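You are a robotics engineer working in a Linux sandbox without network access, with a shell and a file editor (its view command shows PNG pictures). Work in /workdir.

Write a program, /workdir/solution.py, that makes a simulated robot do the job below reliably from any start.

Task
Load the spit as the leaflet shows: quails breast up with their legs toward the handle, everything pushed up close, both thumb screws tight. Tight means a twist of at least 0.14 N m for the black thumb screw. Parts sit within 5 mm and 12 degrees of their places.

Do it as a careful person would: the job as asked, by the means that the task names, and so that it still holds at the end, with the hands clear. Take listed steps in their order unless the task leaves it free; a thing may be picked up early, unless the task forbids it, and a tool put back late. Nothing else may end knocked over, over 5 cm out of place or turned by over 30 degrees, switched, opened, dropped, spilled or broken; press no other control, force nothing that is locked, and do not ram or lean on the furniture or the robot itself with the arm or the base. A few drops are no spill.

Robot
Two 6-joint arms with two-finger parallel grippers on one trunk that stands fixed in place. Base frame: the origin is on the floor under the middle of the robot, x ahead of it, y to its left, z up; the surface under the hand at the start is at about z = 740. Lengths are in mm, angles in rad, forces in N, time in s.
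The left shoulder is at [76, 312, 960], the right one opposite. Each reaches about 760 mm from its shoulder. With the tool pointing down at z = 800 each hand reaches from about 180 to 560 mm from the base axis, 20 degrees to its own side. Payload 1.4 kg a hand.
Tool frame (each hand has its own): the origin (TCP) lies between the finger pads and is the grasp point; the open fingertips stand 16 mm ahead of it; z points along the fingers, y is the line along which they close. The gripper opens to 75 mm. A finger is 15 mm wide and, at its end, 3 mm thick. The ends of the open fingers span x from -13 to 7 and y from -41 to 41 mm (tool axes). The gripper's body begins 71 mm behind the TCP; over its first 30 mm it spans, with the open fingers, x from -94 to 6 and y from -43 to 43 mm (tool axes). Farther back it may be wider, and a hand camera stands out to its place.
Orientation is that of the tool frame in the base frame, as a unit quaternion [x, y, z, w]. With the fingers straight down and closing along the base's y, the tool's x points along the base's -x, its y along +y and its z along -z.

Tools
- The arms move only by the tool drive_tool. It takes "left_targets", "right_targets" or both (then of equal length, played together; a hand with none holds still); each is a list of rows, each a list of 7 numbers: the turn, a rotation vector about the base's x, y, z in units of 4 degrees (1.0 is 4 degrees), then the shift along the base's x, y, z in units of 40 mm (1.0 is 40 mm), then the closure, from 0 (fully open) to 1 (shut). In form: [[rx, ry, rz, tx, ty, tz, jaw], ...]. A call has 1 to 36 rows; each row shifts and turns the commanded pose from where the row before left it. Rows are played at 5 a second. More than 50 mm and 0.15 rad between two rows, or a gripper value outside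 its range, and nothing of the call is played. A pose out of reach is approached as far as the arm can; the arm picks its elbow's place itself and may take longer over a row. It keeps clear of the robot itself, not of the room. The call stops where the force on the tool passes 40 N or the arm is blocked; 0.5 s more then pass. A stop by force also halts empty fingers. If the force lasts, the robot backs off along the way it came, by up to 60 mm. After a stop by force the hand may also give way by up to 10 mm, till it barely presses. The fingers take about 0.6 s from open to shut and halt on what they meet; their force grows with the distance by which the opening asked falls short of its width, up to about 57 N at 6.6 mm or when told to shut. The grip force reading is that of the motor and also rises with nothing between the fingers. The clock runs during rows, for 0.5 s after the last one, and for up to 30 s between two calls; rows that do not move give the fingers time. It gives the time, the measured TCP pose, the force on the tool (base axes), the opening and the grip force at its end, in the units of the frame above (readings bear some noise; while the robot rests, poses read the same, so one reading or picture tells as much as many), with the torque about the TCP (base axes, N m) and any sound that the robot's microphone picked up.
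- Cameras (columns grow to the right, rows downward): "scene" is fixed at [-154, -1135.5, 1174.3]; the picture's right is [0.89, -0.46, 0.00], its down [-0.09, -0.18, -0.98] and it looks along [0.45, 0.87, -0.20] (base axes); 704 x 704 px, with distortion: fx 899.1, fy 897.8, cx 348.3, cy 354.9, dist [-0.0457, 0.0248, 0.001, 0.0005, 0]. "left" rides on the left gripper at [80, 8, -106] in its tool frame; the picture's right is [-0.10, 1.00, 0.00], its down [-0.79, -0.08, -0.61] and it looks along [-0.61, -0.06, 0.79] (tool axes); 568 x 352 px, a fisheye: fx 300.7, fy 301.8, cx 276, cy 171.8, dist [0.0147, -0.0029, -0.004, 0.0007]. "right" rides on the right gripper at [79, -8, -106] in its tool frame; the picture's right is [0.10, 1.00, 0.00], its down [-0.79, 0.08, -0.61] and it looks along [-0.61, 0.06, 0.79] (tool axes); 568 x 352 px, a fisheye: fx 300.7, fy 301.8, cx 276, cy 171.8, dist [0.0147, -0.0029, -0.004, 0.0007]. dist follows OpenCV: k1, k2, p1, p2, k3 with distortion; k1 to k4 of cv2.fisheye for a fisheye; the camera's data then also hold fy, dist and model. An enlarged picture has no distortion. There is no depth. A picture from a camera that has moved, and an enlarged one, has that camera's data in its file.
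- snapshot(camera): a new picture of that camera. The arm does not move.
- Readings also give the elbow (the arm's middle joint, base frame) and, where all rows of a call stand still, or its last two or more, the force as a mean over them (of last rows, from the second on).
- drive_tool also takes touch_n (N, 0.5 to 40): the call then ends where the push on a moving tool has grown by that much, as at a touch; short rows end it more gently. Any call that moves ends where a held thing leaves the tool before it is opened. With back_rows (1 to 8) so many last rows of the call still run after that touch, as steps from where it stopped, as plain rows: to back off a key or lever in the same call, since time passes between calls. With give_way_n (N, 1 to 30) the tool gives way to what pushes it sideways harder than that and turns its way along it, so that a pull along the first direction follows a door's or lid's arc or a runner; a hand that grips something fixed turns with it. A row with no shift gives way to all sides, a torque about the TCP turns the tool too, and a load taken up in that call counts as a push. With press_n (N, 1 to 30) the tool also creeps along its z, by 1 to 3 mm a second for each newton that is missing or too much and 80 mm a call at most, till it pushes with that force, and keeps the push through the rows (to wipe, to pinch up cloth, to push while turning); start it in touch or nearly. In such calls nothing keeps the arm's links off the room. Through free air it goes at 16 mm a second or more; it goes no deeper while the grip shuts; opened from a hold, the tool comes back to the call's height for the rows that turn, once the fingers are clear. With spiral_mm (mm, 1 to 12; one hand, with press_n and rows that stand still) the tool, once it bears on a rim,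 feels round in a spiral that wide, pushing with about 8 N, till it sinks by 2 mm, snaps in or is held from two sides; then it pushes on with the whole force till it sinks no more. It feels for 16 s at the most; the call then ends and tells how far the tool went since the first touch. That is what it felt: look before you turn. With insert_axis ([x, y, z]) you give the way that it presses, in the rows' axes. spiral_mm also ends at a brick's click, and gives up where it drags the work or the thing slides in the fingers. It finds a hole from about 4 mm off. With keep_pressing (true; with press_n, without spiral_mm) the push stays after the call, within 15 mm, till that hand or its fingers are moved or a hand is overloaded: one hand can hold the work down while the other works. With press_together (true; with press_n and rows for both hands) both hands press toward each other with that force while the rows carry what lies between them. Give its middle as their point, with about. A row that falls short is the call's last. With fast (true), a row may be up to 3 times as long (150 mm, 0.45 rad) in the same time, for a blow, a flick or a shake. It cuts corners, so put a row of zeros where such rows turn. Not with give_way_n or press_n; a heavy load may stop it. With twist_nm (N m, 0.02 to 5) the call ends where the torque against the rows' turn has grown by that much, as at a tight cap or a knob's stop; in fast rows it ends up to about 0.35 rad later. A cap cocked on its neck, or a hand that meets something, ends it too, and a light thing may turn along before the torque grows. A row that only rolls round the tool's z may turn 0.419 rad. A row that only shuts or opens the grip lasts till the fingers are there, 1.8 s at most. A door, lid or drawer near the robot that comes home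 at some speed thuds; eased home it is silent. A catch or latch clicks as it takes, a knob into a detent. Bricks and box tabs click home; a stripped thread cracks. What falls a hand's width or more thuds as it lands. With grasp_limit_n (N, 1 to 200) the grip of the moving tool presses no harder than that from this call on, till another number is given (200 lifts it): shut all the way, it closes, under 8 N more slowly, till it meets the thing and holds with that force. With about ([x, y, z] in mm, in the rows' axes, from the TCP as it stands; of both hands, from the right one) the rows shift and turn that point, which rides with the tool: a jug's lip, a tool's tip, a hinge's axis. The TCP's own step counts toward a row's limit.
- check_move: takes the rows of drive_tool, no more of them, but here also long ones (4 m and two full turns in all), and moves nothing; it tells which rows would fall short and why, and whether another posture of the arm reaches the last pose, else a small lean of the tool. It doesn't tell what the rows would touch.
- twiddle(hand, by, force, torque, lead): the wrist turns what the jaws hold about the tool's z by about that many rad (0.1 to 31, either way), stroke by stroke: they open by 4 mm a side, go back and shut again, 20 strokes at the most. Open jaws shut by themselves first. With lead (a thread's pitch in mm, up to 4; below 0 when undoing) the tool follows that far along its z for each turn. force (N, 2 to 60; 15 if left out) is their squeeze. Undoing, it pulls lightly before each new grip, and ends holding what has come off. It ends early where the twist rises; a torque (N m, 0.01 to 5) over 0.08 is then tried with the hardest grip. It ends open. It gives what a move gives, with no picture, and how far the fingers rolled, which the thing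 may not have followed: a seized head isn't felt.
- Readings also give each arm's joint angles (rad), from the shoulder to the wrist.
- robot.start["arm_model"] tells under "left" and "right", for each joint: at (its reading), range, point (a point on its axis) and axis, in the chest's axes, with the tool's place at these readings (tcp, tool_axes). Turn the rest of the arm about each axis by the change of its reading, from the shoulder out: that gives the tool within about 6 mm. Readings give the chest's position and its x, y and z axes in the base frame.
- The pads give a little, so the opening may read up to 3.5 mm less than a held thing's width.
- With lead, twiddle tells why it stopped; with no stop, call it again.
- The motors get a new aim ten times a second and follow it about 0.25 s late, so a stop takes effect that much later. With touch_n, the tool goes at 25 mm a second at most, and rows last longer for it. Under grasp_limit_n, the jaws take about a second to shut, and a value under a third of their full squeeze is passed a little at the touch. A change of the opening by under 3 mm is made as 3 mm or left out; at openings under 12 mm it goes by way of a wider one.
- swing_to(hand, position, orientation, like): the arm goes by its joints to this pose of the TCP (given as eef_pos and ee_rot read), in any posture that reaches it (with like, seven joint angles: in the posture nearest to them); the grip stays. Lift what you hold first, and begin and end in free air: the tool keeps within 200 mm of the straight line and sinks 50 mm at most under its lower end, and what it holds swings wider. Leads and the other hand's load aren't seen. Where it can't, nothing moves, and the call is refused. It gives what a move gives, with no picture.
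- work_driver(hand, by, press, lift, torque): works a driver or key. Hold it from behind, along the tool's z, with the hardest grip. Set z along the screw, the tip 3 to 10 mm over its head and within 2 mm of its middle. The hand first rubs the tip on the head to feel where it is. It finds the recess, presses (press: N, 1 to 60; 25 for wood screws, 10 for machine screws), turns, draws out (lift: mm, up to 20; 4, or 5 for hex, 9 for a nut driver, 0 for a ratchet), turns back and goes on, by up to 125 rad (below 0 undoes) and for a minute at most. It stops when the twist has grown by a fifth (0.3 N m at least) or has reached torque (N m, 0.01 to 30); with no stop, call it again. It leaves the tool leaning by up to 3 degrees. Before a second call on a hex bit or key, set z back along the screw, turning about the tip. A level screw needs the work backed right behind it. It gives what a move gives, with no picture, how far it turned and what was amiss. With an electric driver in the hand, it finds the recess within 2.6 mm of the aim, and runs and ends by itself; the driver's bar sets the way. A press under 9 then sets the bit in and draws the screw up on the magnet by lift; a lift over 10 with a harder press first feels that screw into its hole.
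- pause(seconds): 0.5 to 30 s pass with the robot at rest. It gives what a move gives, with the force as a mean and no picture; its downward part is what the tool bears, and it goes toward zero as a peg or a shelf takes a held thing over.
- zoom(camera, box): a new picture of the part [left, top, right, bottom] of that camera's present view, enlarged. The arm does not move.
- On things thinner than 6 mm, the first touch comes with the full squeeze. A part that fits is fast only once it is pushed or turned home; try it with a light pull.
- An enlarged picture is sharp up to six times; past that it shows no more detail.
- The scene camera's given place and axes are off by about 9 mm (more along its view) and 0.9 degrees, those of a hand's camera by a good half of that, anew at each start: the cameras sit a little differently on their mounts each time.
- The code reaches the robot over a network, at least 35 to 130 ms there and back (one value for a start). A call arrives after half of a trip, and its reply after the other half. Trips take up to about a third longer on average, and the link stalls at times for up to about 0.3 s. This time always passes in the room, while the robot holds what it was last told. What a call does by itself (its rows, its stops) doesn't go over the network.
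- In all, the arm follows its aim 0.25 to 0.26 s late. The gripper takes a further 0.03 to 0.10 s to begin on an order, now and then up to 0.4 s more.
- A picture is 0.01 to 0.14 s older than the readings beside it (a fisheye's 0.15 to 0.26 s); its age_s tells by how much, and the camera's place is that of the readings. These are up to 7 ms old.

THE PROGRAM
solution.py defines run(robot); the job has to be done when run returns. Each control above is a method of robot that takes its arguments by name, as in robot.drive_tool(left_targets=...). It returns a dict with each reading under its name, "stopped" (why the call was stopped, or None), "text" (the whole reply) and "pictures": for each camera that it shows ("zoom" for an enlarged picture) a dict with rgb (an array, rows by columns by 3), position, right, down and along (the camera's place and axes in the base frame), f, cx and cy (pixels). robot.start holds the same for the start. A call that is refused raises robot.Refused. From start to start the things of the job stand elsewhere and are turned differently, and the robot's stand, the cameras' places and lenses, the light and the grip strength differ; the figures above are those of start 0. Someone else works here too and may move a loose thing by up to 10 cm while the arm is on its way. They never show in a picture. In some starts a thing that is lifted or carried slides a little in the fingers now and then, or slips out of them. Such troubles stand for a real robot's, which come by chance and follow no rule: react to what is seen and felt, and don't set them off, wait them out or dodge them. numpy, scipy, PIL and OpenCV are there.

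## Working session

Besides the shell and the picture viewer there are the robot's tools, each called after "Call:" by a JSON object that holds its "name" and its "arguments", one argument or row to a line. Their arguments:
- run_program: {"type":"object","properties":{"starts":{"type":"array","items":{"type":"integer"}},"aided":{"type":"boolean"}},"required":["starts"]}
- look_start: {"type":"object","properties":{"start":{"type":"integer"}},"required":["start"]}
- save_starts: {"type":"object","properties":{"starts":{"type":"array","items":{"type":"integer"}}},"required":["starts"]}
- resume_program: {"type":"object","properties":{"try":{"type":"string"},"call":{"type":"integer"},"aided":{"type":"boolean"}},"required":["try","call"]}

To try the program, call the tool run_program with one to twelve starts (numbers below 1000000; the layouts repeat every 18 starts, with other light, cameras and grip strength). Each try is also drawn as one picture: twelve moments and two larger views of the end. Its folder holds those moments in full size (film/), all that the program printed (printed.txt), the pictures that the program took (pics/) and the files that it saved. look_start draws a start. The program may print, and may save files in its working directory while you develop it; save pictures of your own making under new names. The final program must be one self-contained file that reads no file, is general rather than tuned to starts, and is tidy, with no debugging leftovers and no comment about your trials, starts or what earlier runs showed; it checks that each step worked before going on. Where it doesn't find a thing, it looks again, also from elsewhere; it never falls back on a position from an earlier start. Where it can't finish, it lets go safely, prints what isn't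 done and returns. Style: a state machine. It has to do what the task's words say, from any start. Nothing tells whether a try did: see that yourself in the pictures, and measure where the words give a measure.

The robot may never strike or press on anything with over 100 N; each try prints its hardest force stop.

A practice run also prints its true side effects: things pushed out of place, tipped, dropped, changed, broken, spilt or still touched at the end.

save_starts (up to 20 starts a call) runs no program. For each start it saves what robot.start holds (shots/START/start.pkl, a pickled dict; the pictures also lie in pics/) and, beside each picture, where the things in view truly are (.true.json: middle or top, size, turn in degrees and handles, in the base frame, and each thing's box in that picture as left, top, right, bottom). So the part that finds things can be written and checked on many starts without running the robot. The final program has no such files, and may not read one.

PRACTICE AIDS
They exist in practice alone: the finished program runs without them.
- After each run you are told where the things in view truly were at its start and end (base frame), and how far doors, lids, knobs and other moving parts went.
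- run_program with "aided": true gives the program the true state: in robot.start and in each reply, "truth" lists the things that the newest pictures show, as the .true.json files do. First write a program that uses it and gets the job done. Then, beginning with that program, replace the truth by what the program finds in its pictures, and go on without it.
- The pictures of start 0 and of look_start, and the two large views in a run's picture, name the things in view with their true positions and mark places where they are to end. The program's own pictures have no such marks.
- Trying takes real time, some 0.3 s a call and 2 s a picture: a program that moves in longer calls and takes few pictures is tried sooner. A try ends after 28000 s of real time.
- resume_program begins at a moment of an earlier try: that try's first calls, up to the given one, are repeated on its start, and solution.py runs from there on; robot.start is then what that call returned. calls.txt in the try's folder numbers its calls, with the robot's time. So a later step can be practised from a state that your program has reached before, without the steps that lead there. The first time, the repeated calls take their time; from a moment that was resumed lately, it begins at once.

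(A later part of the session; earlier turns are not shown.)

```bash
cd /workdir && cat src/c_calib.py src/d_shapes.py src/e_fit.py
```

```text
# ---------------------------------------------------------------------------
# Self-calibration: bundle adjustment of the hand cameras' pictures
# ---------------------------------------------------------------------------
CALIBRATION_SPREAD = np.r_[deg([0.4, 1.0, 1.0, 3.0, 3.0, 3.0]), deg([0.5, 0.5, 0.5]), 4.0, 4.0, 9.0,
                           deg([0.4, 0.4, 0.25]), 4.0, 4.0, 4.0, 0.3]
POSE_SLACK = np.r_[deg([0.1, 0.1, 0.1]), 0.5, 0.5, 0.5]


def hand_in_picture(views):
    """Mask of the dark hand, which stays put while the rest of the picture changes."""
    brightest = np.percentile([view.rgb.max(2) for view in views], 80, axis=0)
    level = 0.62 * np.median(brightest[:100])
    return cv2.dilate((brightest < level).astype(np.uint8), np.ones((21, 21), np.uint8)) > 0


def feature_tracks(views):
    """Features matched over the views: for each sighting its view, its track and its ray."""
    sift = cv2.SIFT_create(1200, contrastThreshold=0.012)
    rays, marks = [], []
    for view in views:
        keys, descriptors = sift.detectAndCompute(cv2.cvtColor(view.rgb, cv2.COLOR_RGB2GRAY),
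                                                  (~view.blind).astype(np.uint8))
        rays.append(view.local_rays(np.array([key.pt for key in keys]) - 0.25))
        marks.append(np.sqrt(descriptors / descriptors.sum(1, keepdims=True)))
    parent = {}

    def root(key):
        while parent.setdefault(key, key) != key:
            key = parent[key]
        return key

    for i, j in itertools.combinations(range(len(views)), 2):
        likeness = marks[i] @ marks[j].T
        a, b = np.arange(len(likeness)), likeness.argmax(1)
        best, mutual = likeness[a, b], likeness.argmax(0)[b] == a
        likeness[a, b] = 0
        normals = unit(np.cross(rays[i] @ views[i].T[:3, :3].T, views[i].eye - views[j].eye))
        off_plane = np.abs((normals * (rays[j][b] @ views[j].T[:3, :3].T)).sum(1))
        keep = mutual & (1 - best < 0.64 * (1 - likeness.max(1))) & (off_plane < 0.22)
        a, b = a[keep], b[keep]
        if len(a) < 12:
            continue
        _, good = cv2.findEssentialMat(rays[i][a, :2] / rays[i][a, 2:], rays[j][b, :2] / rays[j][b, 2:],
                                       np.eye(3), cv2.RANSAC, 0.999, 0.004)
        if good is not None and good.sum() >= 12:
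            for x, y in zip(a[good.ravel() > 0], b[good.ravel() > 0]):
                parent[root((i, x))] = root((j, y))
    groups = {}
    for key in list(parent):
        groups.setdefault(root(key), []).append(key)
    tracks = [g for g in groups.values() if len(g) >= 3 and len({i for i, _ in g}) == len(g)]
    sightings = [(i, n, rays[i][k]) for n, track in enumerate(tracks) for i, k in track]
    if len(tracks) < 100:
        raise Trouble("too few features to calibrate the arms")
    return tuple(np.array(column) for column in zip(*sightings))


def summed(index, values, count):
    total = np.zeros((count,) + values.shape[1:])
    np.add.at(total, index, values)
    return total


def calibrate(arms, shots):
    """Fits the arms' calibration to shots (arm, motors, play, view) and corrects the views' poses."""
    views = [shot[3] for shot in shots]
    cam, track, rays = feature_tracks(views)
    cams, tracks, size = len(views), track.max() + 1, len(CALIBRATION_SPREAD)

    def predicted(shot, nudge=0.0):
        arm, motors, play, _ = shot
        arm = copy.copy(arm)
        arm.set_calibration(arm.calibration + nudge)
        return arm.tool_at(arm.joints_for(motors, play)) @ arm.mount

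    def sight_lines():
        T = np.array([view.T for view in views])[cam]
        return T[:, :3, 3], np.einsum("nij,nj->ni", T[:, :3, :3], rays)

    eyes, lines = sight_lines()
    across = np.eye(3) - lines[:, :, None] * lines[:, None, :]
    points = np.linalg.solve(summed(track, across, tracks) + 1e-9 * np.eye(3),
                             summed(track, across @ eyes[..., None], tracks))[..., 0]
    for scale in np.repeat([0.06, 0.02, 0.008, 0.003, 0.0015], 4):
        eyes, lines = sight_lines()
        distance = norm(points[track] - eyes)
        toward = (points[track] - eyes) / distance[:, None]
        error = (toward - lines)[..., None]
        weight = (1 / (0.7 * scale * (1 + (norm(error[..., 0]) / scale) ** 2)) ** 2)[:, None, None]
        by_point = (np.eye(3) - toward[:, :, None] * toward[:, None, :]) / distance[:, None, None]
        by_cam = np.concatenate([skew(lines), -by_point], 2)
        point_t, cam_t = weight * by_point.transpose(0, 2, 1), weight * by_cam.transpose(0, 2, 1)
        point_inverse = np.linalg.inv(summed(track, point_t @ by_point, tracks) + 1e-4 * np.eye(3))
        point_slope = summed(track, point_t @ error, tracks)
        mixed = np.zeros((tracks, cams, 6, 3))
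        mixed[track, cam] = cam_t @ by_point
        mixed = mixed.reshape(tracks, cams * 6, 3)
        reduced = mixed @ point_inverse
        cam_matrix = block_diag(*summed(cam, cam_t @ by_cam, cams)) - np.tensordot(reduced, mixed, ([0, 2], [0, 2]))
        cam_slope = summed(cam, cam_t @ error, cams).ravel() - (reduced @ point_slope).sum(0).ravel()

        tie = np.zeros((cams * 6, cams * 6 + size * len(arms)))
        tie[:, :cams * 6] = np.eye(cams * 6)
        gap = np.zeros(cams * 6)
        for i, shot in enumerate(shots):
            T = predicted(shot)
            gap[6 * i:6 * i + 6] = difference(views[i].T, T)
            for k, nudge in enumerate(np.diag(CALIBRATION_SPREAD * 1e-3)):
                change = difference(predicted(shot, nudge), T) / nudge[k]
                tie[6 * i:6 * i + 6, cams * 6 + size * arms.index(shot[0]) + k] = -change
        slack = np.tile(POSE_SLACK, cams)
        tie_weight = 1 / slack ** 2 / (1 + (gap / slack / (2500 * scale)) ** 2)
        prior = np.tile(CALIBRATION_SPREAD ** -2, len(arms))
        step = -np.linalg.solve(
            block_diag(cam_matrix, np.diag(prior)) + tie.T @ (tie_weight[:, None] * tie),
            np.r_[cam_slope, prior * np.concatenate([arm.calibration for arm in arms])] + tie.T @ (tie_weight * gap))
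        points -= (point_inverse @ (point_slope + (step[:cams * 6] @ mixed)[..., None]))[..., 0]
        for view, change in zip(views, step[:cams * 6].reshape(-1, 6)):
            view.T = pose(turn(change[:3]) @ view.T[:3, :3], view.eye + change[3:])
        for arm, change in zip(arms, step[cams * 6:].reshape(-1, size)):
            arm.set_calibration(arm.calibration + change)
    return gap.reshape(-1, 6), np.bincount(cam[norm(error[..., 0]) < 0.004], minlength=cams)


SURVEY_JOINTS = np.array([
    (-0.8, 0.0, 2.1, 0.8, 1.1, 1.7), (-0.35, 0.3, 1.85, 0.3, 1.3, 0.6), (-0.35, 0.55, 1.4, 1.0, 1.05, 0.8),
    (-0.2, 0.6, 1.4, 1.0, 1.0, 1.7), (-0.1, -0.1, 2.15, 0.35, 1.2, 0.5), (-0.2, -0.05, 1.9, 0.8, 1.15, -0.2),
    (0.1, 0.8, 0.9, 1.2, 1.1, -0.5), (-0.4, 0.8, 0.9, 1.4, 1.7, -1.7), (0.0, 0.2, 1.7, 0.7, 1.7, -0.7),
    (0.0, 0.6, 1.4, 1.0, 2.1, -1.7), (0.4, 0.5, 1.5, 0.8, 2.0, -1.4), (0.6, -0.1, 2.1, 1.0, 1.7, -1.4),
    (0.65, 0.1, 2.0, 0.75, 2.3, -0.2), (0.4, 0.7, 1.1, 1.4, 1.9, -0.3), (0.35, 0.5, 1.1, 1.3, 1.9, 0.9),
    (0.35, -0.3, 2.35, 0.45, 2.1, 0.8), (-0.1, 0.1, 1.7, 1.35, 1.6, 0.1)])


def survey(arms):
    """Both hands look over the table from many postures; returns the shots."""
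    def shoot(arm):
        view = arm.snapshot()
        return arm, arm.motors, arm.play, view

    shots = [shoot(arm) for arm in arms]
    for q in SURVEY_JOINTS:
        paths = {arm: arm.joint_path(q) for arm in arms}
        drive({arm: arm.rows_to(arm.aims_along(path + path[-1:]), itertools.repeat(FULL_OPENING))
               for arm, path in paths.items()})
        shots += [shoot(arm) for arm in arms]
    for arm in arms:
        views = [shot[3] for shot in shots if shot[0] is arm]
        blind = hand_in_picture(views)
        for view in views:
            view.blind = blind
    return shots


# ---------------------------------------------------------------------------
# Shapes: stacks of convex slices, used for seeing things and for keeping clear of them
# ---------------------------------------------------------------------------
def square(x, half_y, half_z, y=0.0, z=0.0):
    """A rectangular ring across the x axis."""
    return np.array([(x, y + a * half_y, z + b * half_z) for a, b in ((1, 1), (-1, 1), (-1, -1), (1, -1))], float)


def lathe(profile, sides=20, y=0.0):
    """Rings round the x axis from pairs of place and radius."""
    angles = (np.arange(sides) + 0.5) * 2 * np.pi / sides
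    return np.array([np.c_[np.full(sides, x), y + r * np.cos(angles), r * np.sin(angles)] for x, r in profile])


def upright(rings):
    """Rings round the x axis, stood up so that they run round the z axis."""
    return np.asarray(rings)[..., [1, 2, 0]]


def block(low, high):
    middle, half = (np.array(high) + low) / 2, (np.array(high) - low) / 2
    return np.array([square(x, half[1], half[2], middle[1], middle[2]) for x in (low[0], high[0])])


class Shape:
    """Solids, each a stack of rings, and marks, each a ring on a face with that face's normal."""

    def __init__(self, solids, marks=(), spacing=2.5):
        self.slices, self.pieces, edges = [], [], []
        for rings in map(np.asarray, solids):
            middles = rings.mean(1)
            along = unit(np.cross(rings[0, 1] - rings[0, 0], rings[0, 2] - rings[0, 1]))
            along *= np.sign(along @ (middles[-1] - middles[0]))
            ahead = np.roll(rings, -1, 1)
            faces = unit(np.cross(ahead[1:] - rings[:-1], rings[1:] - ahead[:-1]))
            faces *= np.sign(((rings[1:] - middles[1:, None]) * faces).sum(-1))[..., None]
            caps = np.tile(along, (1, rings.shape[1], 1))
            layers = np.concatenate([-caps, faces, caps])
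            edges += zip(*(a.reshape(-1, 3) for a in (rings, ahead, layers[:-1], layers[1:])))
            edges += zip(*(a.reshape(-1, 3) for a in (rings[:-1], rings[1:], faces, np.roll(faces, 1, 1))))
            for k, sides in enumerate(faces):
                normals = np.r_[sides, [-along, along]]
                self.pieces.append(rings[k:k + 2].reshape(-1, 3))
                self.slices.append((normals, (normals * np.r_[rings[k], middles[k:k + 2]]).sum(1)))
        for ring, normal in marks:
            edges += [(a, b, normal, normal) for a, b in zip(ring, np.roll(ring, -1, 0))]
        start, end, one, other = (np.array(column, float) for column in zip(*edges))
        counts = np.ceil(norm(end - start) / spacing).astype(int)
        index = np.repeat(np.arange(len(counts)), counts)
        shares = np.concatenate([(np.arange(n) + 0.5) / n for n in counts])
        self.points = start[index] + (end - start)[index] * shares[:, None]
        self.tangents, self.faces = unit(end - start)[index], np.array([one[index], other[index]])
        bend = self.faces.prod(0).sum(1)
        self.sharp = (bend < 0.8) | (bend > 0.99999)
        self.corners = np.unique(np.r_[start, end], axis=0)
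        self.hull = np.r_[self.corners, self.points[self.sharp]]
        self.low, self.high = self.corners.min(0), self.corners.max(0)

    def clearance(self, points, enough):
        """About how far the nearest point lies outside the shape, if that is less than enough."""
        near = points[((points > self.low - enough) & (points < self.high + enough)).all(1)]
        if not len(near):
            return enough
        return min(enough, *((near @ normals.T - levels).max(1).min() for normals, levels in self.slices))

    def hides(self, points, eye, grow=-0.3):
        """Which points lie behind the shape, as seen from eye."""
        hidden = np.zeros(len(points), bool)
        for normals, levels in self.slices:
            outside, rate = points @ normals.T - levels - grow, (eye - points) @ normals.T
            crossing = -outside / np.where(np.abs(rate) < 1e-9, 1e-9, rate)
            hidden |= np.where(rate < 0, crossing, 0).max(1, initial=0) < np.where(rate >= 0, crossing, 1).min(1)
        return hidden

    def outline(self, eye):
        """The edge points that show from eye, and their tangents."""
        front = (self.faces * (eye - self.points)).sum(-1) > 0
        index = np.flatnonzero((front[0] != front[1]) | (self.sharp & front[0]))
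        index = index[~self.hides(self.points[index], eye)]
        return self.points[index], self.tangents[index]


class Fleshy(Shape):
    """A rough solid whose outline is that of chains of balls (x, y, z, radius), mirrored in y."""

    def __init__(self, solids, chains):
        super().__init__(solids, spacing=6)
        balls = np.concatenate([np.linspace(a, b, int(norm(np.subtract(a, b)) / 2.5) + 2)
                                for chain in chains for a, b in zip(chain, chain[1:])])
        self.balls = np.unique(np.r_[balls, balls * [1, -1, 1, 1]], axis=0)

    def outline(self, eye):
        centres, radii = self.balls[:, :3], self.balls[:, 3]
        sight = unit(centres - eye)
        counts = (radii * 3).astype(int)
        ball = np.repeat(np.arange(len(radii)), counts)
        angles = np.concatenate([np.arange(n) * 2 * np.pi / n for n in counts])[:, None]
        sideways = unit(np.cross(sight, EX + 0.3 * EY))
        outward = sideways[ball] * np.cos(angles) + np.cross(sight, sideways)[ball] * np.sin(angles)
        points = centres[ball] + outward * radii[ball, None]
        rays, limits = unit(points - eye), np.sqrt(1 - ((radii - 0.12) / norm(centres - eye)) ** 2)
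        free = np.arange(len(points))
        for some in (slice(None, None, 6), slice(None)):
            free = free[~(rays[free] @ sight[some].T > limits[some]).any(1)]
        return points[free], np.cross(outward, sight[ball])[free]


def tine(start, end, y):
    return lathe([(start, 1.5), (end - np.sign(end) * 7, 1.5), (end, 0.5)], 8, y)


def hole_rims(half_length, half):
    return [(square(half_length, half, half), EX), (square(-half_length, half, half), -EX)]


def finger(side):
    return Shape([upright([square(z, (6.5 - back) / 2, thick / 2, (6.5 + back) / 2, side * thick / 2)
                           for z, back, thick in ((16, -5, 3), (-11, -32, 8), (-33, -65, 15), (-44, -94, 21),
                                                  (-75, -94, 24))])], spacing=5)


# Parts: x runs along the hole (for a screw: toward its tip) and z is up.
BEARING = Shape([lathe([(-11.8, 16), (-6, 16), (-4, 13.5), (4, 13.5), (6, 16), (11.8, 16)], 24)], hole_rims(11.8, 6.5))
END_FORK = Shape([block((-11, -14, -11), (11, 14, 11)), upright(lathe([(11, 7), (21, 7)])),
                  tine(11, 46, 10.5), tine(11, 46, -10.5)],
                 hole_rims(11, 7) + [(upright(lathe([(21, 3.25)], 10))[0], EZ)])
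DOUBLE_FORK = Shape([block((-7, -14, -11), (7, 14, 11))] +
                    [tine(7 * way, 42 * way, y) for way in (1, -1) for y in (10.5, -10.5)], hole_rims(7, 7))
SCREW = Shape([lathe([(-7, 12.3), (7, 12.3)], 24), lathe([(7, 5.5), (25, 5.5)], 16), lathe([(25, 2.5), (34, 2.5)], 10)])
HANDLE = Shape([lathe([(-50, 14.4), (-34, 14.4)], 8), lathe([(-34, 14.1), (45, 14.1), (50, 11)], 8)],
               [(square(-50, 6.5, 6.5), -EX)], spacing=4)
QUAIL = Fleshy([lathe([(-47, 19), (-35, 27), (22, 27), (47, 13)], 10) + 5.5 * EZ], [
    [(-35.6, 14.5, 4.4, 7.2), (-23, 7.6, 0.8, 17.4), (0.1, 4.5, -2, 15.8), (27, 1.1, -6.8, 12.2)],           # flank
    [(-36, 9.9, 18.5, 9.2), (-24.4, 7.5, 19.9, 12.3), (-16.1, 8.7, 20.1, 11), (-8.6, 9.5, 19.3, 9.6)],       # breast
    [(-33.1, 11.6, 12.4, 9.1), (-14, 10.1, 11, 11.1)],                                                       # side
    [(10, 2.9, 12, 10.9), (20.2, 2.7, 10, 7.7)],                                                             # belly
    [(5.9, 15.6, 15.1, 11.7), (16.9, 16.1, 14.3, 8.5), (26.9, 13.3, 16, 7.1), (38.8, 9.2, 11.6, 4.1),
     (43.3, 7.5, 9.8, 4.4)],                                                                                 # leg
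    [(5.8, 11.4, -7.4, 14.2), (16.2, 10.3, -4.2, 14.3)],                                                     # thigh
    [(26.9, 10.5, 0.6, 5.6), (37.5, 6.6, 2.6, 4.6)],                                                         # hip
    [(-21.9, 23.5, -3.4, 3.2), (-13.6, 24.9, -5.3, 3.9), (-25.1, 24.2, -9.7, 2.7), (-39.6, 21.7, -15.4, 3)],  # wing
    [(-33.3, 11.5, -5.7, 5.1), (-38.8, 7.1, -5.8, 2.7)],                                                     # shoulder
    [(-42.9, 5.4, -11.5, 3.8), (-42.9, 0.9, -12.9, 4.5)],                                                    # neck
    [(30.1, 0, -7.7, 9), (40.3, 0, -10.1, 4.5)]])                                                            # tail

# Furniture. The stand's origin is the middle of its collar's face; x runs along the rod.
ROD_HEIGHT, ROD_LENGTH, POINT_LENGTH = 80.0, 448.0, 15.0
STAND = Shape([block((-89, -49.5, -ROD_HEIGHT), (0, 49.5, -70)), block((-73.5, -20.5, -70), (-14, 20.5, 21.5)),
               lathe([(-14, 13), (0, 13)]), upright(lathe([(37, 18), (49, 18)], 9)) - [44, 0, 0],
               block((-125, -4, -4), (-73.5, 4, 4))], spacing=5)
COLLAR = Shape([block((-40, -20.5, -60), (-14, 20.5, 21.5)), lathe([(-14, 13), (0, 13)]), block((0, -4, -4), (50, 4, 4))])
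ROD = Shape([[square(0, 4, 4), square(ROD_LENGTH - POINT_LENGTH, 4, 4), square(ROD_LENGTH, 1, 1)]], spacing=4)
ROD_END = Shape([[square(-60, 4, 4), square(-POINT_LENGTH, 4, 4), square(0, 1, 1)]], spacing=2)
HOLDER = Shape([block((-55, -25, -9), (55, 25, 9))], spacing=6)
TRAY = Shape([block((-200, -57.5, -7), (200, 57.5, -3))] +
             [block((-200, y - 2, -3), (200, y + 2, 7)) for y in (-55.5, 55.5)] +
             [block((x - 2, -57.5, -3), (x + 2, 57.5, 7)) for x in (-198, 198)], spacing=10)
LEAFLET = Shape([[np.array([(x, 0, 0), (x, 192, 0), (x, 192, 264), (x, 136, 264)], float) for x in (-210, 210)]],
                spacing=15)

# The robot: its base in the base frame, its hand in the tool frame.
ROBOT_BASE = Shape([block((-200, -465, 600), (160, 465, 862)), block((-200, -70, 862), (60, 70, 1400))] +
                   [block((-10, y - 65, 862), (125, y + 65, 1000)) for y in (-300, 300)], spacing=25)
FINGERS = {1: finger(1), -1: finger(-1)}
PALM = Shape([block((-94, -43, -101), (7, 43, -71)), upright(lathe([(-200, 32), (-101, 32)], 8)) - [44, 0, 0],
              block((-20, -12, -122), (75, 12, -108)), block((66, -24, -130), (102, 24, -94))], spacing=10)

# ---------------------------------------------------------------------------
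# Fitting shapes to the edges in pictures
# ---------------------------------------------------------------------------
def sample(image, pixels):
    flat = np.asarray(pixels, np.float32).reshape(-1, pixels.shape[-2], 2)
    return cv2.remap(image, flat, None, cv2.INTER_LINEAR, borderMode=cv2.BORDER_REPLICATE).reshape(
        pixels.shape[:-1] + image.shape[2:])


def edges_in_view(shape, T, view):
    """The visible edge points: places, pixels and the edges' normals in the picture."""
    points, tangents = shape.outline(apply(inverse(T), view.eye))
    points = apply(T, points)
    pixels = view.project(points)
    along = view.project(points + 0.5 * tangents @ T[:3, :3].T) - pixels
    keep = view.shows(pixels, 4) & (norm(along) > 0.12 * view.scale(T[:3, 3]))
    for thing in view.screens:
        keep[keep] = ~thing.hides(points[keep], view.eye)
    return points[keep], pixels[keep], unit(along[keep])[:, ::-1] * [1, -1]


def edge_offsets(view, pixels, normals, span):
    """For each pixel, how far along its normal the likeliest edge lies, and how clear that edge is."""
    blur = max(0.9, span / 7)
    steps = np.arange(-np.ceil(span / blur * 1.5), np.ceil(span / blur * 1.5) + 1) * blur / 1.5
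    slopes = sample(view.slopes(blur), pixels[:, None] + steps[:, None] * normals[:, None]).reshape(
        len(pixels), len(steps), 2, 3)
    across = norm(np.einsum("nskc,nk->nsc", slopes, normals))
    aslant = norm(np.einsum("nskc,nk->nsc", slopes, normals[:, ::-1] * [1, -1]))
    strength = np.maximum(across - 1.5 * aslant, 0)
    before, here, after = across[:, :-2], across[:, 1:-1], across[:, 2:]
    clear = (strength ** 2 / (strength ** 2 + FAINT_EDGE ** 2))[:, 1:-1] * ((here > before) & (here >= after))
    best = (clear * (strength[:, 1:-1] + 1e-6) ** 0.25 * np.exp(-(steps[1:-1] / span) ** 2 * 1.5)).argmax(1)
    before, here, after, clear = (a[np.arange(len(best)), best] for a in (before, here, after, clear))
    finer = np.clip((after - before) / np.maximum(4 * here - 2 * before - 2 * after, 1e-9), -0.5, 0.5)
    return steps[best + 1] + finer * blur / 1.5, clear


FAINT_EDGE = 0.012


def fit(shape, T, views, spread, spans=(3, 2.5, 1.8, 1.2, 0.8), view_slack=0.9):
    """Pose near T at which the shape's edges match the views, and the share of its edges that were found.

    spread is how far the pose may stray: turns about and shifts along the shape's axes."""
    first = T
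    shifts = np.zeros((len(views), 2))
    found = 0.0
    for span in spans:
        size = 6 + shifts.size
        weights = np.r_[np.asarray(spread, float) ** -2, np.full(shifts.size, view_slack ** -2)]
        matrix = np.diag(weights)
        slope = -weights * np.r_[difference(inverse(first) @ T, np.eye(4)), shifts.ravel()]
        lines = []
        for i, view in enumerate(views):
            points, pixels, normals = edges_in_view(shape, T, view)
            if len(points) < 8:
                continue
            scale = view.scale(T[:3, 3])
            offsets, clear = edge_offsets(view, pixels + shifts[i] * scale, normals, max(span * scale, 2.0))
            moved = np.stack([((view.project(points + axis) - pixels) * normals).sum(1) for axis in T[:3, :3].T], 1)
            rows = np.zeros((len(points), size))
            rows[:, :3], rows[:, 3:6] = np.cross(apply(inverse(T), points), moved) / scale, moved / scale
            rows[:, 6 + 2 * i:8 + 2 * i] = normals
            lines.append(np.c_[rows, offsets / scale, clear, np.full(len(points), max(0.35 * span, 0.8 / scale))])
        if not lines:
            return T, 0.0
        lines = np.concatenate(lines)
        rows, offsets, clear, noise = lines[:, :size], *lines[:, size:].T
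        step = np.zeros(size)
        for _ in range(4):
            agree = clear / (1 + ((offsets - rows @ step) / noise) ** 2) ** 2
            weighted = rows.T * agree / (3 * noise) ** 2
            step = np.linalg.solve(matrix + weighted @ rows, slope + weighted @ offsets)
        T = T @ pose(turn(step[:3]), step[3:6])
        shifts += step[6:].reshape(-1, 2)
        found = np.mean(clear * (np.abs(offsets - rows @ step) < 1.5 * noise))
    return T, found


@functools.lru_cache(maxsize=14)
def edge_maps(view, shrink):
    """For eight edge directions, how near each pixel of the shrunk picture is to such an edge, less the clutter."""
    blind = view.blind[::shrink, ::shrink]
    slopes = view.slopes(0.9 * shrink)[::shrink, ::shrink].reshape(*blind.shape, 2, 3)
    channel = (slopes ** 2).sum(2).argmax(2)
    slope = np.take_along_axis(slopes, channel[..., None, None], 3)[..., 0]
    strength, angle = cv2.cartToPolar(slope[..., 0], slope[..., 1])
    pixels = np.stack(np.meshgrid(*map(np.arange, blind.shape[::-1])), -1)
    way = np.dstack([np.cos(angle), np.sin(angle)])
    crest = (strength >= sample(strength, pixels + way)) & (strength >= sample(strength, pixels - way))
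    faint = max(FAINT_EDGE * 1.3, 3.5 * float(np.median(strength)))
    clear = (crest & ~blind) * strength ** 2 / (strength ** 2 + faint ** 2)
    maps = []
    for k in range(8):
        near = clear * cv2.pow(np.cos(angle - k * np.pi / 8), 14)
        near = cv2.GaussianBlur(cv2.dilate(near, np.ones((3, 3), np.uint8)), (0, 0), 0.8)
        maps.append(np.pad(100 * (near - 0.7 * cv2.blur(near, (31, 31))), 1).round().astype(np.int8))
    return np.array(maps)


def grid(reach, step=2.0):
    """Shifts that fill a box with the given half sizes."""
    axes = [np.arange(-(r // step), r // step + 1) * step for r in reach]
    return np.stack(np.meshgrid(*axes), -1).reshape(-1, 3)


def match(shape, T, shifts, views):
    """How well the shape's edges match the views at T, for each of the shifts."""
    total, weight = np.zeros(len(shifts)), 1e-9
    for view in views:
        _, pixels, normals = edges_in_view(shape, T, view)
        if len(pixels) < 8:
            continue
        every = len(pixels) // 90 + 1
        shrink = max(1, int(view.scale(T[:3, 3]) / 1.2))
        maps = edge_maps(view, shrink)
        moves = np.rint((view.project(T[:3, 3] + shifts) - view.project(T[:3, 3])) / shrink).clip(-999, 999).astype(int)
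        _, first, back = np.unique(moves @ [1, 2048], return_index=True, return_inverse=True)
        spots, moves = np.rint(pixels[::every] / shrink).astype(np.int32) + 1, moves[first].astype(np.int32)
        bins = np.rint(np.arctan2(normals[::every, 1], normals[::every, 0]) * 8 / np.pi).astype(int) % 8
        _, height, width = maps.shape
        rows = (spots[:, 1:] + moves[:, 1]).clip(0, height - 1) + (bins[:, None] * height).astype(np.int32)
        scores = maps.take(rows * width + (spots[:, :1] + moves[:, 0]).clip(0, width - 1))
        total += scores.sum(0, dtype=np.int32)[back] * (0.01 * len(pixels) / len(spots))
        weight += len(pixels)
    return total / weight


def search(shape, guesses, shifts, views, spread, best_of=3, **options):
    """The best fit among the guesses, each tried with all the shifts."""
    tried = []
    for T in guesses:
        scores = match(shape, T, shifts, views) - 0.001 * norm(shifts)
        tried.append((scores.max(), shifted(T, shifts[scores.argmax()])))
    tried.sort(key=lambda entry: -entry[0])
    return max((fit(shape, T, views, spread, **options) for _, T in tried[:best_of]), key=lambda result: result[1])
```

```bash
cd /workdir && cat src/f_world.py src/g_parts.py
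```

```text
# ---------------------------------------------------------------------------
# The room as far as it is known, and moves that keep clear of it
# ---------------------------------------------------------------------------
class Thing:
    def __init__(self, name, shape, T):
        self.name, self.shape = name, shape
        self.put(T)

    def put(self, T):
        self.T = T
        corners = apply(T, self.shape.corners)
        self.low, self.high = corners.min(0), corners.max(0)

    @property
    def place(self):
        return self.T[:3, 3]

    def hides(self, points, eye, grow=-0.3):
        into = inverse(self.T)
        return self.shape.hides(apply(into, points), apply(into, eye), grow)

    def gap(self, other, enough):
        if (self.low > other.high + enough).any() or (other.low > self.high + enough).any():
            return enough
        T = inverse(self.T) @ other.T
        return min(self.shape.clearance(apply(T, other.shape.hull), enough),
                   other.shape.clearance(apply(inverse(T), self.shape.hull), enough))


def hand_at(T, opening):
    return [Thing("finger", FINGERS[side], T @ pose(None, EY * side * opening / 2)) for side in (1, -1)] + [
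        Thing("palm", PALM, T)]


PARKED = np.array([-0.95, -0.1, 1.85, 1.3, 1.57, -0.5])
READY = np.array([-0.1, -0.05, 1.75, 1.2, 1.57, 0.0])
ROOMY, TABLE = 14.0, 740.0


class World:
    def __init__(self):
        self.things = [Thing("robot", ROBOT_BASE, np.eye(4))]
        self.bad_poses = []

    def failure(self, tool, text):
        """Notes a pose of the tool that has led to a trouble, and returns that trouble."""
        self.bad_poses.append(tool)
        return Trouble(text)

    def failures_near(self, tool):
        return sum(norm(tool[:3, 3] - T[:3, 3]) < 14 and (tool * T)[:3, :3].sum() > 2.9 for T in self.bad_poses)

    def named(self, *names):
        return [thing for thing in self.things if thing.name in names]

    def gap(self, pieces, skip=(), enough=ROOMY):
        """The least distance from the pieces to the things that are not skipped."""
        least = enough
        for thing in self.things:
            if thing not in skip:
                for piece in pieces:
                    least = min(least, piece.gap(thing, max(least, 0.0)))
        return least

    def arm_gap(self, arm, q, enough=ROOMY):
        """The room round a hand and its load; height above the table counts for less, as things may be moved on it."""
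        T = arm.tool_at(q)
        pieces = hand_at(T, arm.width)
        if arm.held:
            pieces.append(Thing(arm.held.name, arm.held.shape, T @ inverse(arm.grasp)))
        return self.gap(pieces, (arm.held,), min(enough, 0.35 * (min(piece.low[2] for piece in pieces) - TABLE)))

    def escape(self, arm, q):
        """Postures, a small step apart, that lead from q out to where there is room."""
        start, first = arm.tool_at(q), self.arm_gap(arm, q)
        out = unit(unit((shoulder(arm.side) - start[:3, 3]) * [1, 1, 0]) + EZ - 2 * start[:3, 2])
        sizes = np.repeat([0.08, 9.0], 3)
        moves = np.r_[np.diag(sizes), -np.diag(sizes), [np.r_[0, 0, 0, 9 * way] for way in (out, -start[:3, 2])]]
        queue, seen, best = [(0.0, 0, np.zeros(6), [q], first)], set(), (first, [q])
        for _ in range(120):
            if not queue or best[0] >= ROOMY:
                break
            _, _, offset, way, gap = heapq.heappop(queue)
            best = max(best, (gap, way), key=lambda entry: entry[0])
            for move in offset + moves if gap < ROOMY else ():
                cell = tuple(np.rint(1.5 * move / sizes))
                q = None if cell in seen else arm.reach(pose(turn(move[:3]) @ start[:3, :3], start[:3, 3] + move[3:]), 0.03)
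                seen.add(cell)
                room = -np.inf if q is None else self.arm_gap(arm, q)
                if room > min(first, 3.0) - 1.5:
                    heapq.heappush(queue, (0.1 * len(way) - room - 0.07 * move[3:] @ out, len(seen), move, way + [q], room))
        return best[1]

    def stopovers(self, arm, ends):
        """Postures by way of which an arm may go between two ends, each after its penalty."""
        chance = np.random.default_rng(0)
        yield 0, READY
        for q in ends:
            T = arm.tool_at(q)
            inward = unit((shoulder(arm.side) - T[:3, 3]) * [1, 1, 0])
            for shift in (-50 * T[:3, 2], 50 * EZ + 15 * inward, 120 * EZ + 50 * inward, 30 * EZ + 90 * inward, 70 * inward):
                yield 0, arm.reach(shifted(T, shift))
            for _ in range(16):
                shift = chance.normal(40 * (EZ + inward), 50)
                yield 250, arm.reach(pose(turn(chance.normal(0, 0.25, 3)) @ T[:3, :3], T[:3, 3] + shift))

    def route(self, arm, goal):
        """Joint postures, one for each row, that lead to the goal with room to spare."""
        out, back = self.escape(arm, arm.q), self.escape(arm, goal)
        stops = [(0, out[-1]), (0, back[-1])] + [stop for stop in self.stopovers(arm, (out[-1], back[-1])) if stop[1] is not None]
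        penalties, stops = (np.array(column) for column in zip(*stops))
        lengths = norm((stops[:, None] - stops) * [500, 500, 400, 250, 200, 110])

        @functools.cache
        def room(a, b):
            least = ROOMY
            for share in sorted(np.linspace(0, 1, int(lengths[a, b] / 20) + 2), key=lambda share: share * 5.1 % 1):
                least = self.arm_gap(arm, stops[a] + (stops[b] - stops[a]) * share, least) if least > 0.5 * most - 1 else least
            return least

        most = min(self.arm_gap(arm, q) for q in stops[:2])
        for needed in (most - 2, 0.5 * most - 1):
            costs = lengths + 60 + penalties
            while (towards := dijkstra(costs.T, indices=1, return_predecessors=True)[1])[0] >= 0:
                way = [0]
                while way[-1] != 1:
                    way.append(towards[way[-1]])
                blocked = next((leg for leg in zip(way, way[1:]) if room(*sorted(leg)) <= needed), None)
                if not blocked:
                    middle = [q for a, b in zip(way, way[1:]) for q in arm.joint_path(stops[b], start=stops[a])]
                    return out[1:] + middle + back[-2::-1]
                costs[blocked] = costs[blocked[::-1]] = np.inf
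        raise Trouble("no clear way for the %s arm" % arm.name)

    def travel(self, arm, goal):
        for _ in range(3):
            arm.follow(self.route(arm, goal))
            if arm.in_step:
                return
            arm.regain_aim()
        raise Trouble("the %s arm does not get to where it is sent" % arm.name)

    def hidden(self, point, eye, target):
        near = point + 22 * unit(eye - point)
        return any(thing.hides(near[None], eye, 3)[0] for thing in self.things if thing not in target)

    def screen(self, views, point, radius, target=()):
        """Tells the views which things may hide part of what lies round a point."""
        for view in views:
            line = np.linspace(point, view.eye, 12)
            view.screens = [thing for thing in self.things if thing not in target and
                            ((line > thing.low - radius) & (line < thing.high + radius)).all(1).any()]
        return views

    def viewpoint(self, arm, point, target=(), unlike=(), distance=190.0, wish=None):
        """A posture in which the hand's camera sees a point: about along wish, or else not along the lines in unlike."""
        options = []
        for roll, tilt, toward in itertools.product(np.arange(-2.4, 2.5, 0.4), (0.0, 0.3, 0.6, 0.9), np.arange(8) * np.pi / 4):
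            R = turn(tilt * np.array([np.cos(toward), np.sin(toward), 0])) @ turn(roll * EZ) @ np.diag([-1.0, 1, -1])
            line = R @ arm.mount[:3, :3] @ unit([0, -0.27, 1])
            if wish is None:
                cost = 6 * max([line @ other - 0.7 for other in unlike] + [0]) + 4 * max(line[2] + 0.75, 0)
            else:
                cost = 3 * norm(line - wish)
            for far in (1.0, 1.35, 1.8) if cost < 2.5 and (tilt or not toward) else ():
                eye = point - line * distance * far
                q = arm.reach(pose(R, eye - R @ arm.mount[:3, 3]), 0.1)
                if q is not None:
                    options.append((cost + 0.25 * norm(q - arm.q) + 1.2 * far, q, eye))
        for _, q, eye in sorted(options, key=lambda option: option[0]):
            if self.arm_gap(arm, q, 20) >= 20 and not self.hidden(point, eye, target):
                return q
        raise Trouble("the %s hand finds no place to look from" % arm.name)


# ---------------------------------------------------------------------------
# The parts and the ways to hold them
# ---------------------------------------------------------------------------
Grip = collections.namedtuple("Grip", "T width cost spare give", defaults=(18.0, 0.0))
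Grip.__doc__ = """T: the tool's pose in the part's frame; spare: how much wider than the part the fingers open;
give: how much narrower the part gets as the fingers turn it square to them."""
Hold = collections.namedtuple("Hold", "middle axis round width cost")
Hold.__doc__ = """A place to grip: the fingers close along the axis, or across it where the place is round."""
Kind = collections.namedtuple("Kind", "shape rests half squeeze sure alike holds mounts")
Kind.__doc__ = """rests: its poses on a table, the usual one first; half: half its length on the rod; sure: the share
of its edges that tells it is there; alike: turns that leave it the same; mounts: grips for putting it on the spit."""
UNTURNED, HALF_TURN = np.eye(4), pose(turn(np.pi * EZ))
QUARTER_ROLLS = [pose(turn(k * np.pi / 2 * EX)) for k in range(4)]
SCREW_REACH, BOSS_TOP, APPROACH = 34.0, 21.0, 30.0


def grip(closing, approach, depth, width, cost=0.0, through=(0, 0, 0)):
    """The fingertips end depth mm past the point through."""
    R = axes_from(closing, approach)
    return Grip(pose(R, through + (depth - 16) * R[:, 2]), width, cost)


def corner_grips(width):
    """The fingers close along the rod, above it and on the robot's side of it, clear of the rod and the tines."""
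    found = []
    for tilt in (0.3, 0.42, 0.54, 0.66, 0.76, 0.9, 1.05):
        approach = np.array([0, np.sin(tilt), -np.cos(tilt)])
        depth = max(5.2 * (np.sin(tilt) + np.cos(tilt)) + 0.5, 10.5 * np.sin(tilt) + 2.3)
        found.append(grip(-EX, approach, -depth, width, abs(tilt - 0.5), 2 * np.cross(-EX, approach)))
    return found


def side_grips(width, depth, rolls, through, spare=18.0):
    """The fingers close across the rod; way -1 has the camera on the stand's side."""
    return [grip(turn(roll * EX) @ EY * -way, turn(roll * EX) @ turn(lean * EY) @ -EZ, depth, width,
                 min(roll, 0.8) + abs(lean) + 0.1 * way, through)._replace(spare=spare)
            for way in (1, -1) for roll in rolls for lean in (0.0, 0.3, -0.3, 0.6)]


def fingertips(name):
    """Shut fingers that push on the back of a part with their tips."""
    options = []
    for option in corner_grips(0):
        T = backed(shifted(option.T, (kind_of(name).half + 3.2) * EX), -9 if name == "handle" else 0)
        options.append(option._replace(T=turned(T, -0.22 * T[:3, 0], apply(T, (0, 0, 16))), spare=0))
    return options


def knob_grip(tilt):
    """In the screw's frame: the fingers hold the knob and lean by tilt from the screw's axis."""
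    return grip(-EY, np.cos(tilt) * EX - np.sin(tilt) * EZ, 5, 24.5, 0.5 * tilt)


def standing(knob, azimuth):
    """Pose of an upright screw whose knob grips point toward the azimuth."""
    back = -np.array([np.cos(azimuth), np.sin(azimuth), 0.0])
    return pose(np.c_[-EZ, np.cross(back, -EZ), back], knob)


def tine_holds(*places):
    return [Hold((x, y, 0), EX, True, 3, 2.0) for x in places for y in (-10.5, 10.5)]


def resting(height, vector=(0, 0, 0)):
    return pose(turn(vector), height * EZ)


@functools.cache
def kind_of(name):
    middle, flips, square_turn = (0, 0, 0), (UNTURNED, HALF_TURN), np.pi / 2
    if name == "bearing":
        return Kind(BEARING, [resting(15), resting(12, square_turn * EY)], 12, 30, 0.45,
                    [a @ b for a in QUARTER_ROLLS for b in flips],
                    [Hold(middle, EX, False, 24, 0), Hold(middle, EX, True, 30, 0.3)], corner_grips(24))
    if name == "end fork":
        return Kind(END_FORK, [resting(11), resting(14, square_turn * EX), resting(14, -square_turn * EX),
                               resting(11, -square_turn * EY), pose(turn(0.42 * EY) @ turn(np.pi * EX), 22 * EZ)],
                    11, 40, 0.45, [UNTURNED],
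                    [Hold(middle, EY, False, 28, 0), Hold(middle, EX, False, 22, 0.2), Hold((0, 0, 17), EZ, True, 14, 0.8),
                     Hold((21, 0, 0), EY, False, 24, 1.2)] + tine_holds(26, 36), corner_grips(22))
    if name == "double fork":
        return Kind(DOUBLE_FORK, [resting(11), resting(14, square_turn * EX)], 7, 40, 0.45,
                    [a @ b for a in QUARTER_ROLLS[::2] for b in flips],
                    [Hold(middle, EY, False, 28, 0), Hold(middle, EX, False, 14, 0.2)] +
                    [Hold((x, 0, 0), EY, False, 24, 1.2) for x in (-19, 19)] + tine_holds(-32, -22, 22, 32),
                    corner_grips(14))
    if name == "handle":
        return Kind(HANDLE, [resting(13.3), resting(13.3, np.pi / 4 * EX)], 50, 50, 0.35, QUARTER_ROLLS,
                    [Hold((x, 0, 0), EX, True, 27, abs(x) / 35) for x in (0, -20, 20, -38, 38)],
                    side_grips(27, 7, (0.0, np.pi / 4, square_turn), (8, 0, 0)))
    if name == "quail":
        return Kind(QUAIL, [resting(21.5), resting(27, square_turn * EX), resting(27, -square_turn * EX),
                            resting(31, np.pi * EX)], 47, 16, 0.38, [UNTURNED],
                    [Hold((-6, 0, 1), EY, False, 54, 0), Hold((-6, 0, 5), EX, True, 54, 1.0)],
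                    side_grips(56, 13, (0.0, 0.2, 0.35), (-4, 0, 4)) + side_grips(56, 7, (0.42,), (-4, 0, 5), 14) +
                    side_grips(56, 13, (0.55, 0.7, 0.85), (4, 0, 4)))
    return Kind(SCREW, [resting(12.3), resting(13.8, 0.35 * EY), resting(34, square_turn * EY),
                        resting(7, -square_turn * EY)], 0, 40, 0.45, [pose(turn(k * np.pi / 6 * EX)) for k in range(12)],
                [Hold(middle, EX, True, 24.5, 0), Hold(middle, EX, False, 14, 0.8), Hold((18, 0, 0), EX, True, 11, 0.8)],
                [knob_grip(tilt) for tilt in (0.3, 0.55, 0.8, 0.95, 1.1)])


def next_rests(thing):
    """How a part is to be laid: in its usual way or, if it lies upside down, first on its side."""
    rests = kind_of(thing.name).rests
    if thing.name in ("quail", "end fork") and thing.T[2, 2] < -0.5:
        return rests[1:3]
    return rests[:2 if thing.name == "handle" else 1]


def view_size(thing):
    return 45 + (thing.shape.high - thing.shape.low).max()


def lying(name):
    """How far a part on the table may stray from a guess of its pose."""
    roll = {"screw": 0.01, "bearing": 0.2, "handle": 0.2}.get(name, 0.03)
    return roll, 0.1 if name == "screw" else 0.03, 0.1, 5, 5, 5


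def locate(name, guesses, shifts, views, spread):
    """The pose of a part near one of the guesses, and the share of its edges that were found."""
    best_of, spans = (5, (5, 5, 4, 4, 3, 3, 2.5, 2.5, 2, 2, 1.5, 1.2)) if name == "quail" else (3, (3, 2.5, 1.8, 1.2, 0.8))
    return search(kind_of(name).shape, guesses, shifts, views, spread, best_of, spans=spans,
                  view_slack=0.9 if len(views) > 1 else 0.05)


def fit_at_spot(name, spot, views, toppled):
    """Share of edges found and pose of the best fit of a part near a spot; if toppled, it may lie any way up."""
    kind, fits = kind_of(name), []
    for rests in (kind.rests[:1], kind.rests[1:] if toppled else []):
        if rests and not any(found > kind.sure + 0.2 for _, found in fits):
            guesses = [pose(turn(yaw * EZ), spot) @ rest for rest in rests for yaw in np.arange(24) * np.pi / 12]
            fits.append(locate(name, guesses, grid([18 if name in ("screw", "bearing") else 30] * 2 + [10]), views, lying(name)))
            fits.append(locate(name, swung(fits[-1][0], EZ, np.arange(-3, 4) * 0.05), grid([8, 8, 4]), views, lying(name)))
    return max(fits, key=lambda result: result[1])[::-1]


def settled(name, T):
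    """The pose in which a part comes to rest on the table when it is let go at T."""
    kind = kind_of(name)
    rest = max((rest @ alike for rest in kind.rests for alike in kind.alike), key=lambda rest: rest[2, :3] @ T[2, :3])
    R = T[:3, :3] @ rest[:3, :3].T
    return pose(turn(np.arctan2(R[1, 0] - R[0, 1], R[0, 0] + R[1, 1]) * EZ), np.r_[T[:2, 3], TABLE]) @ rest


def swung(T, axis, angles, about=None):
    return [turned(T, angle * axis, T[:3, 3] if about is None else about) for angle in angles]


def backed(T, distance):
    return shifted(T, -distance * T[:3, 2])
```

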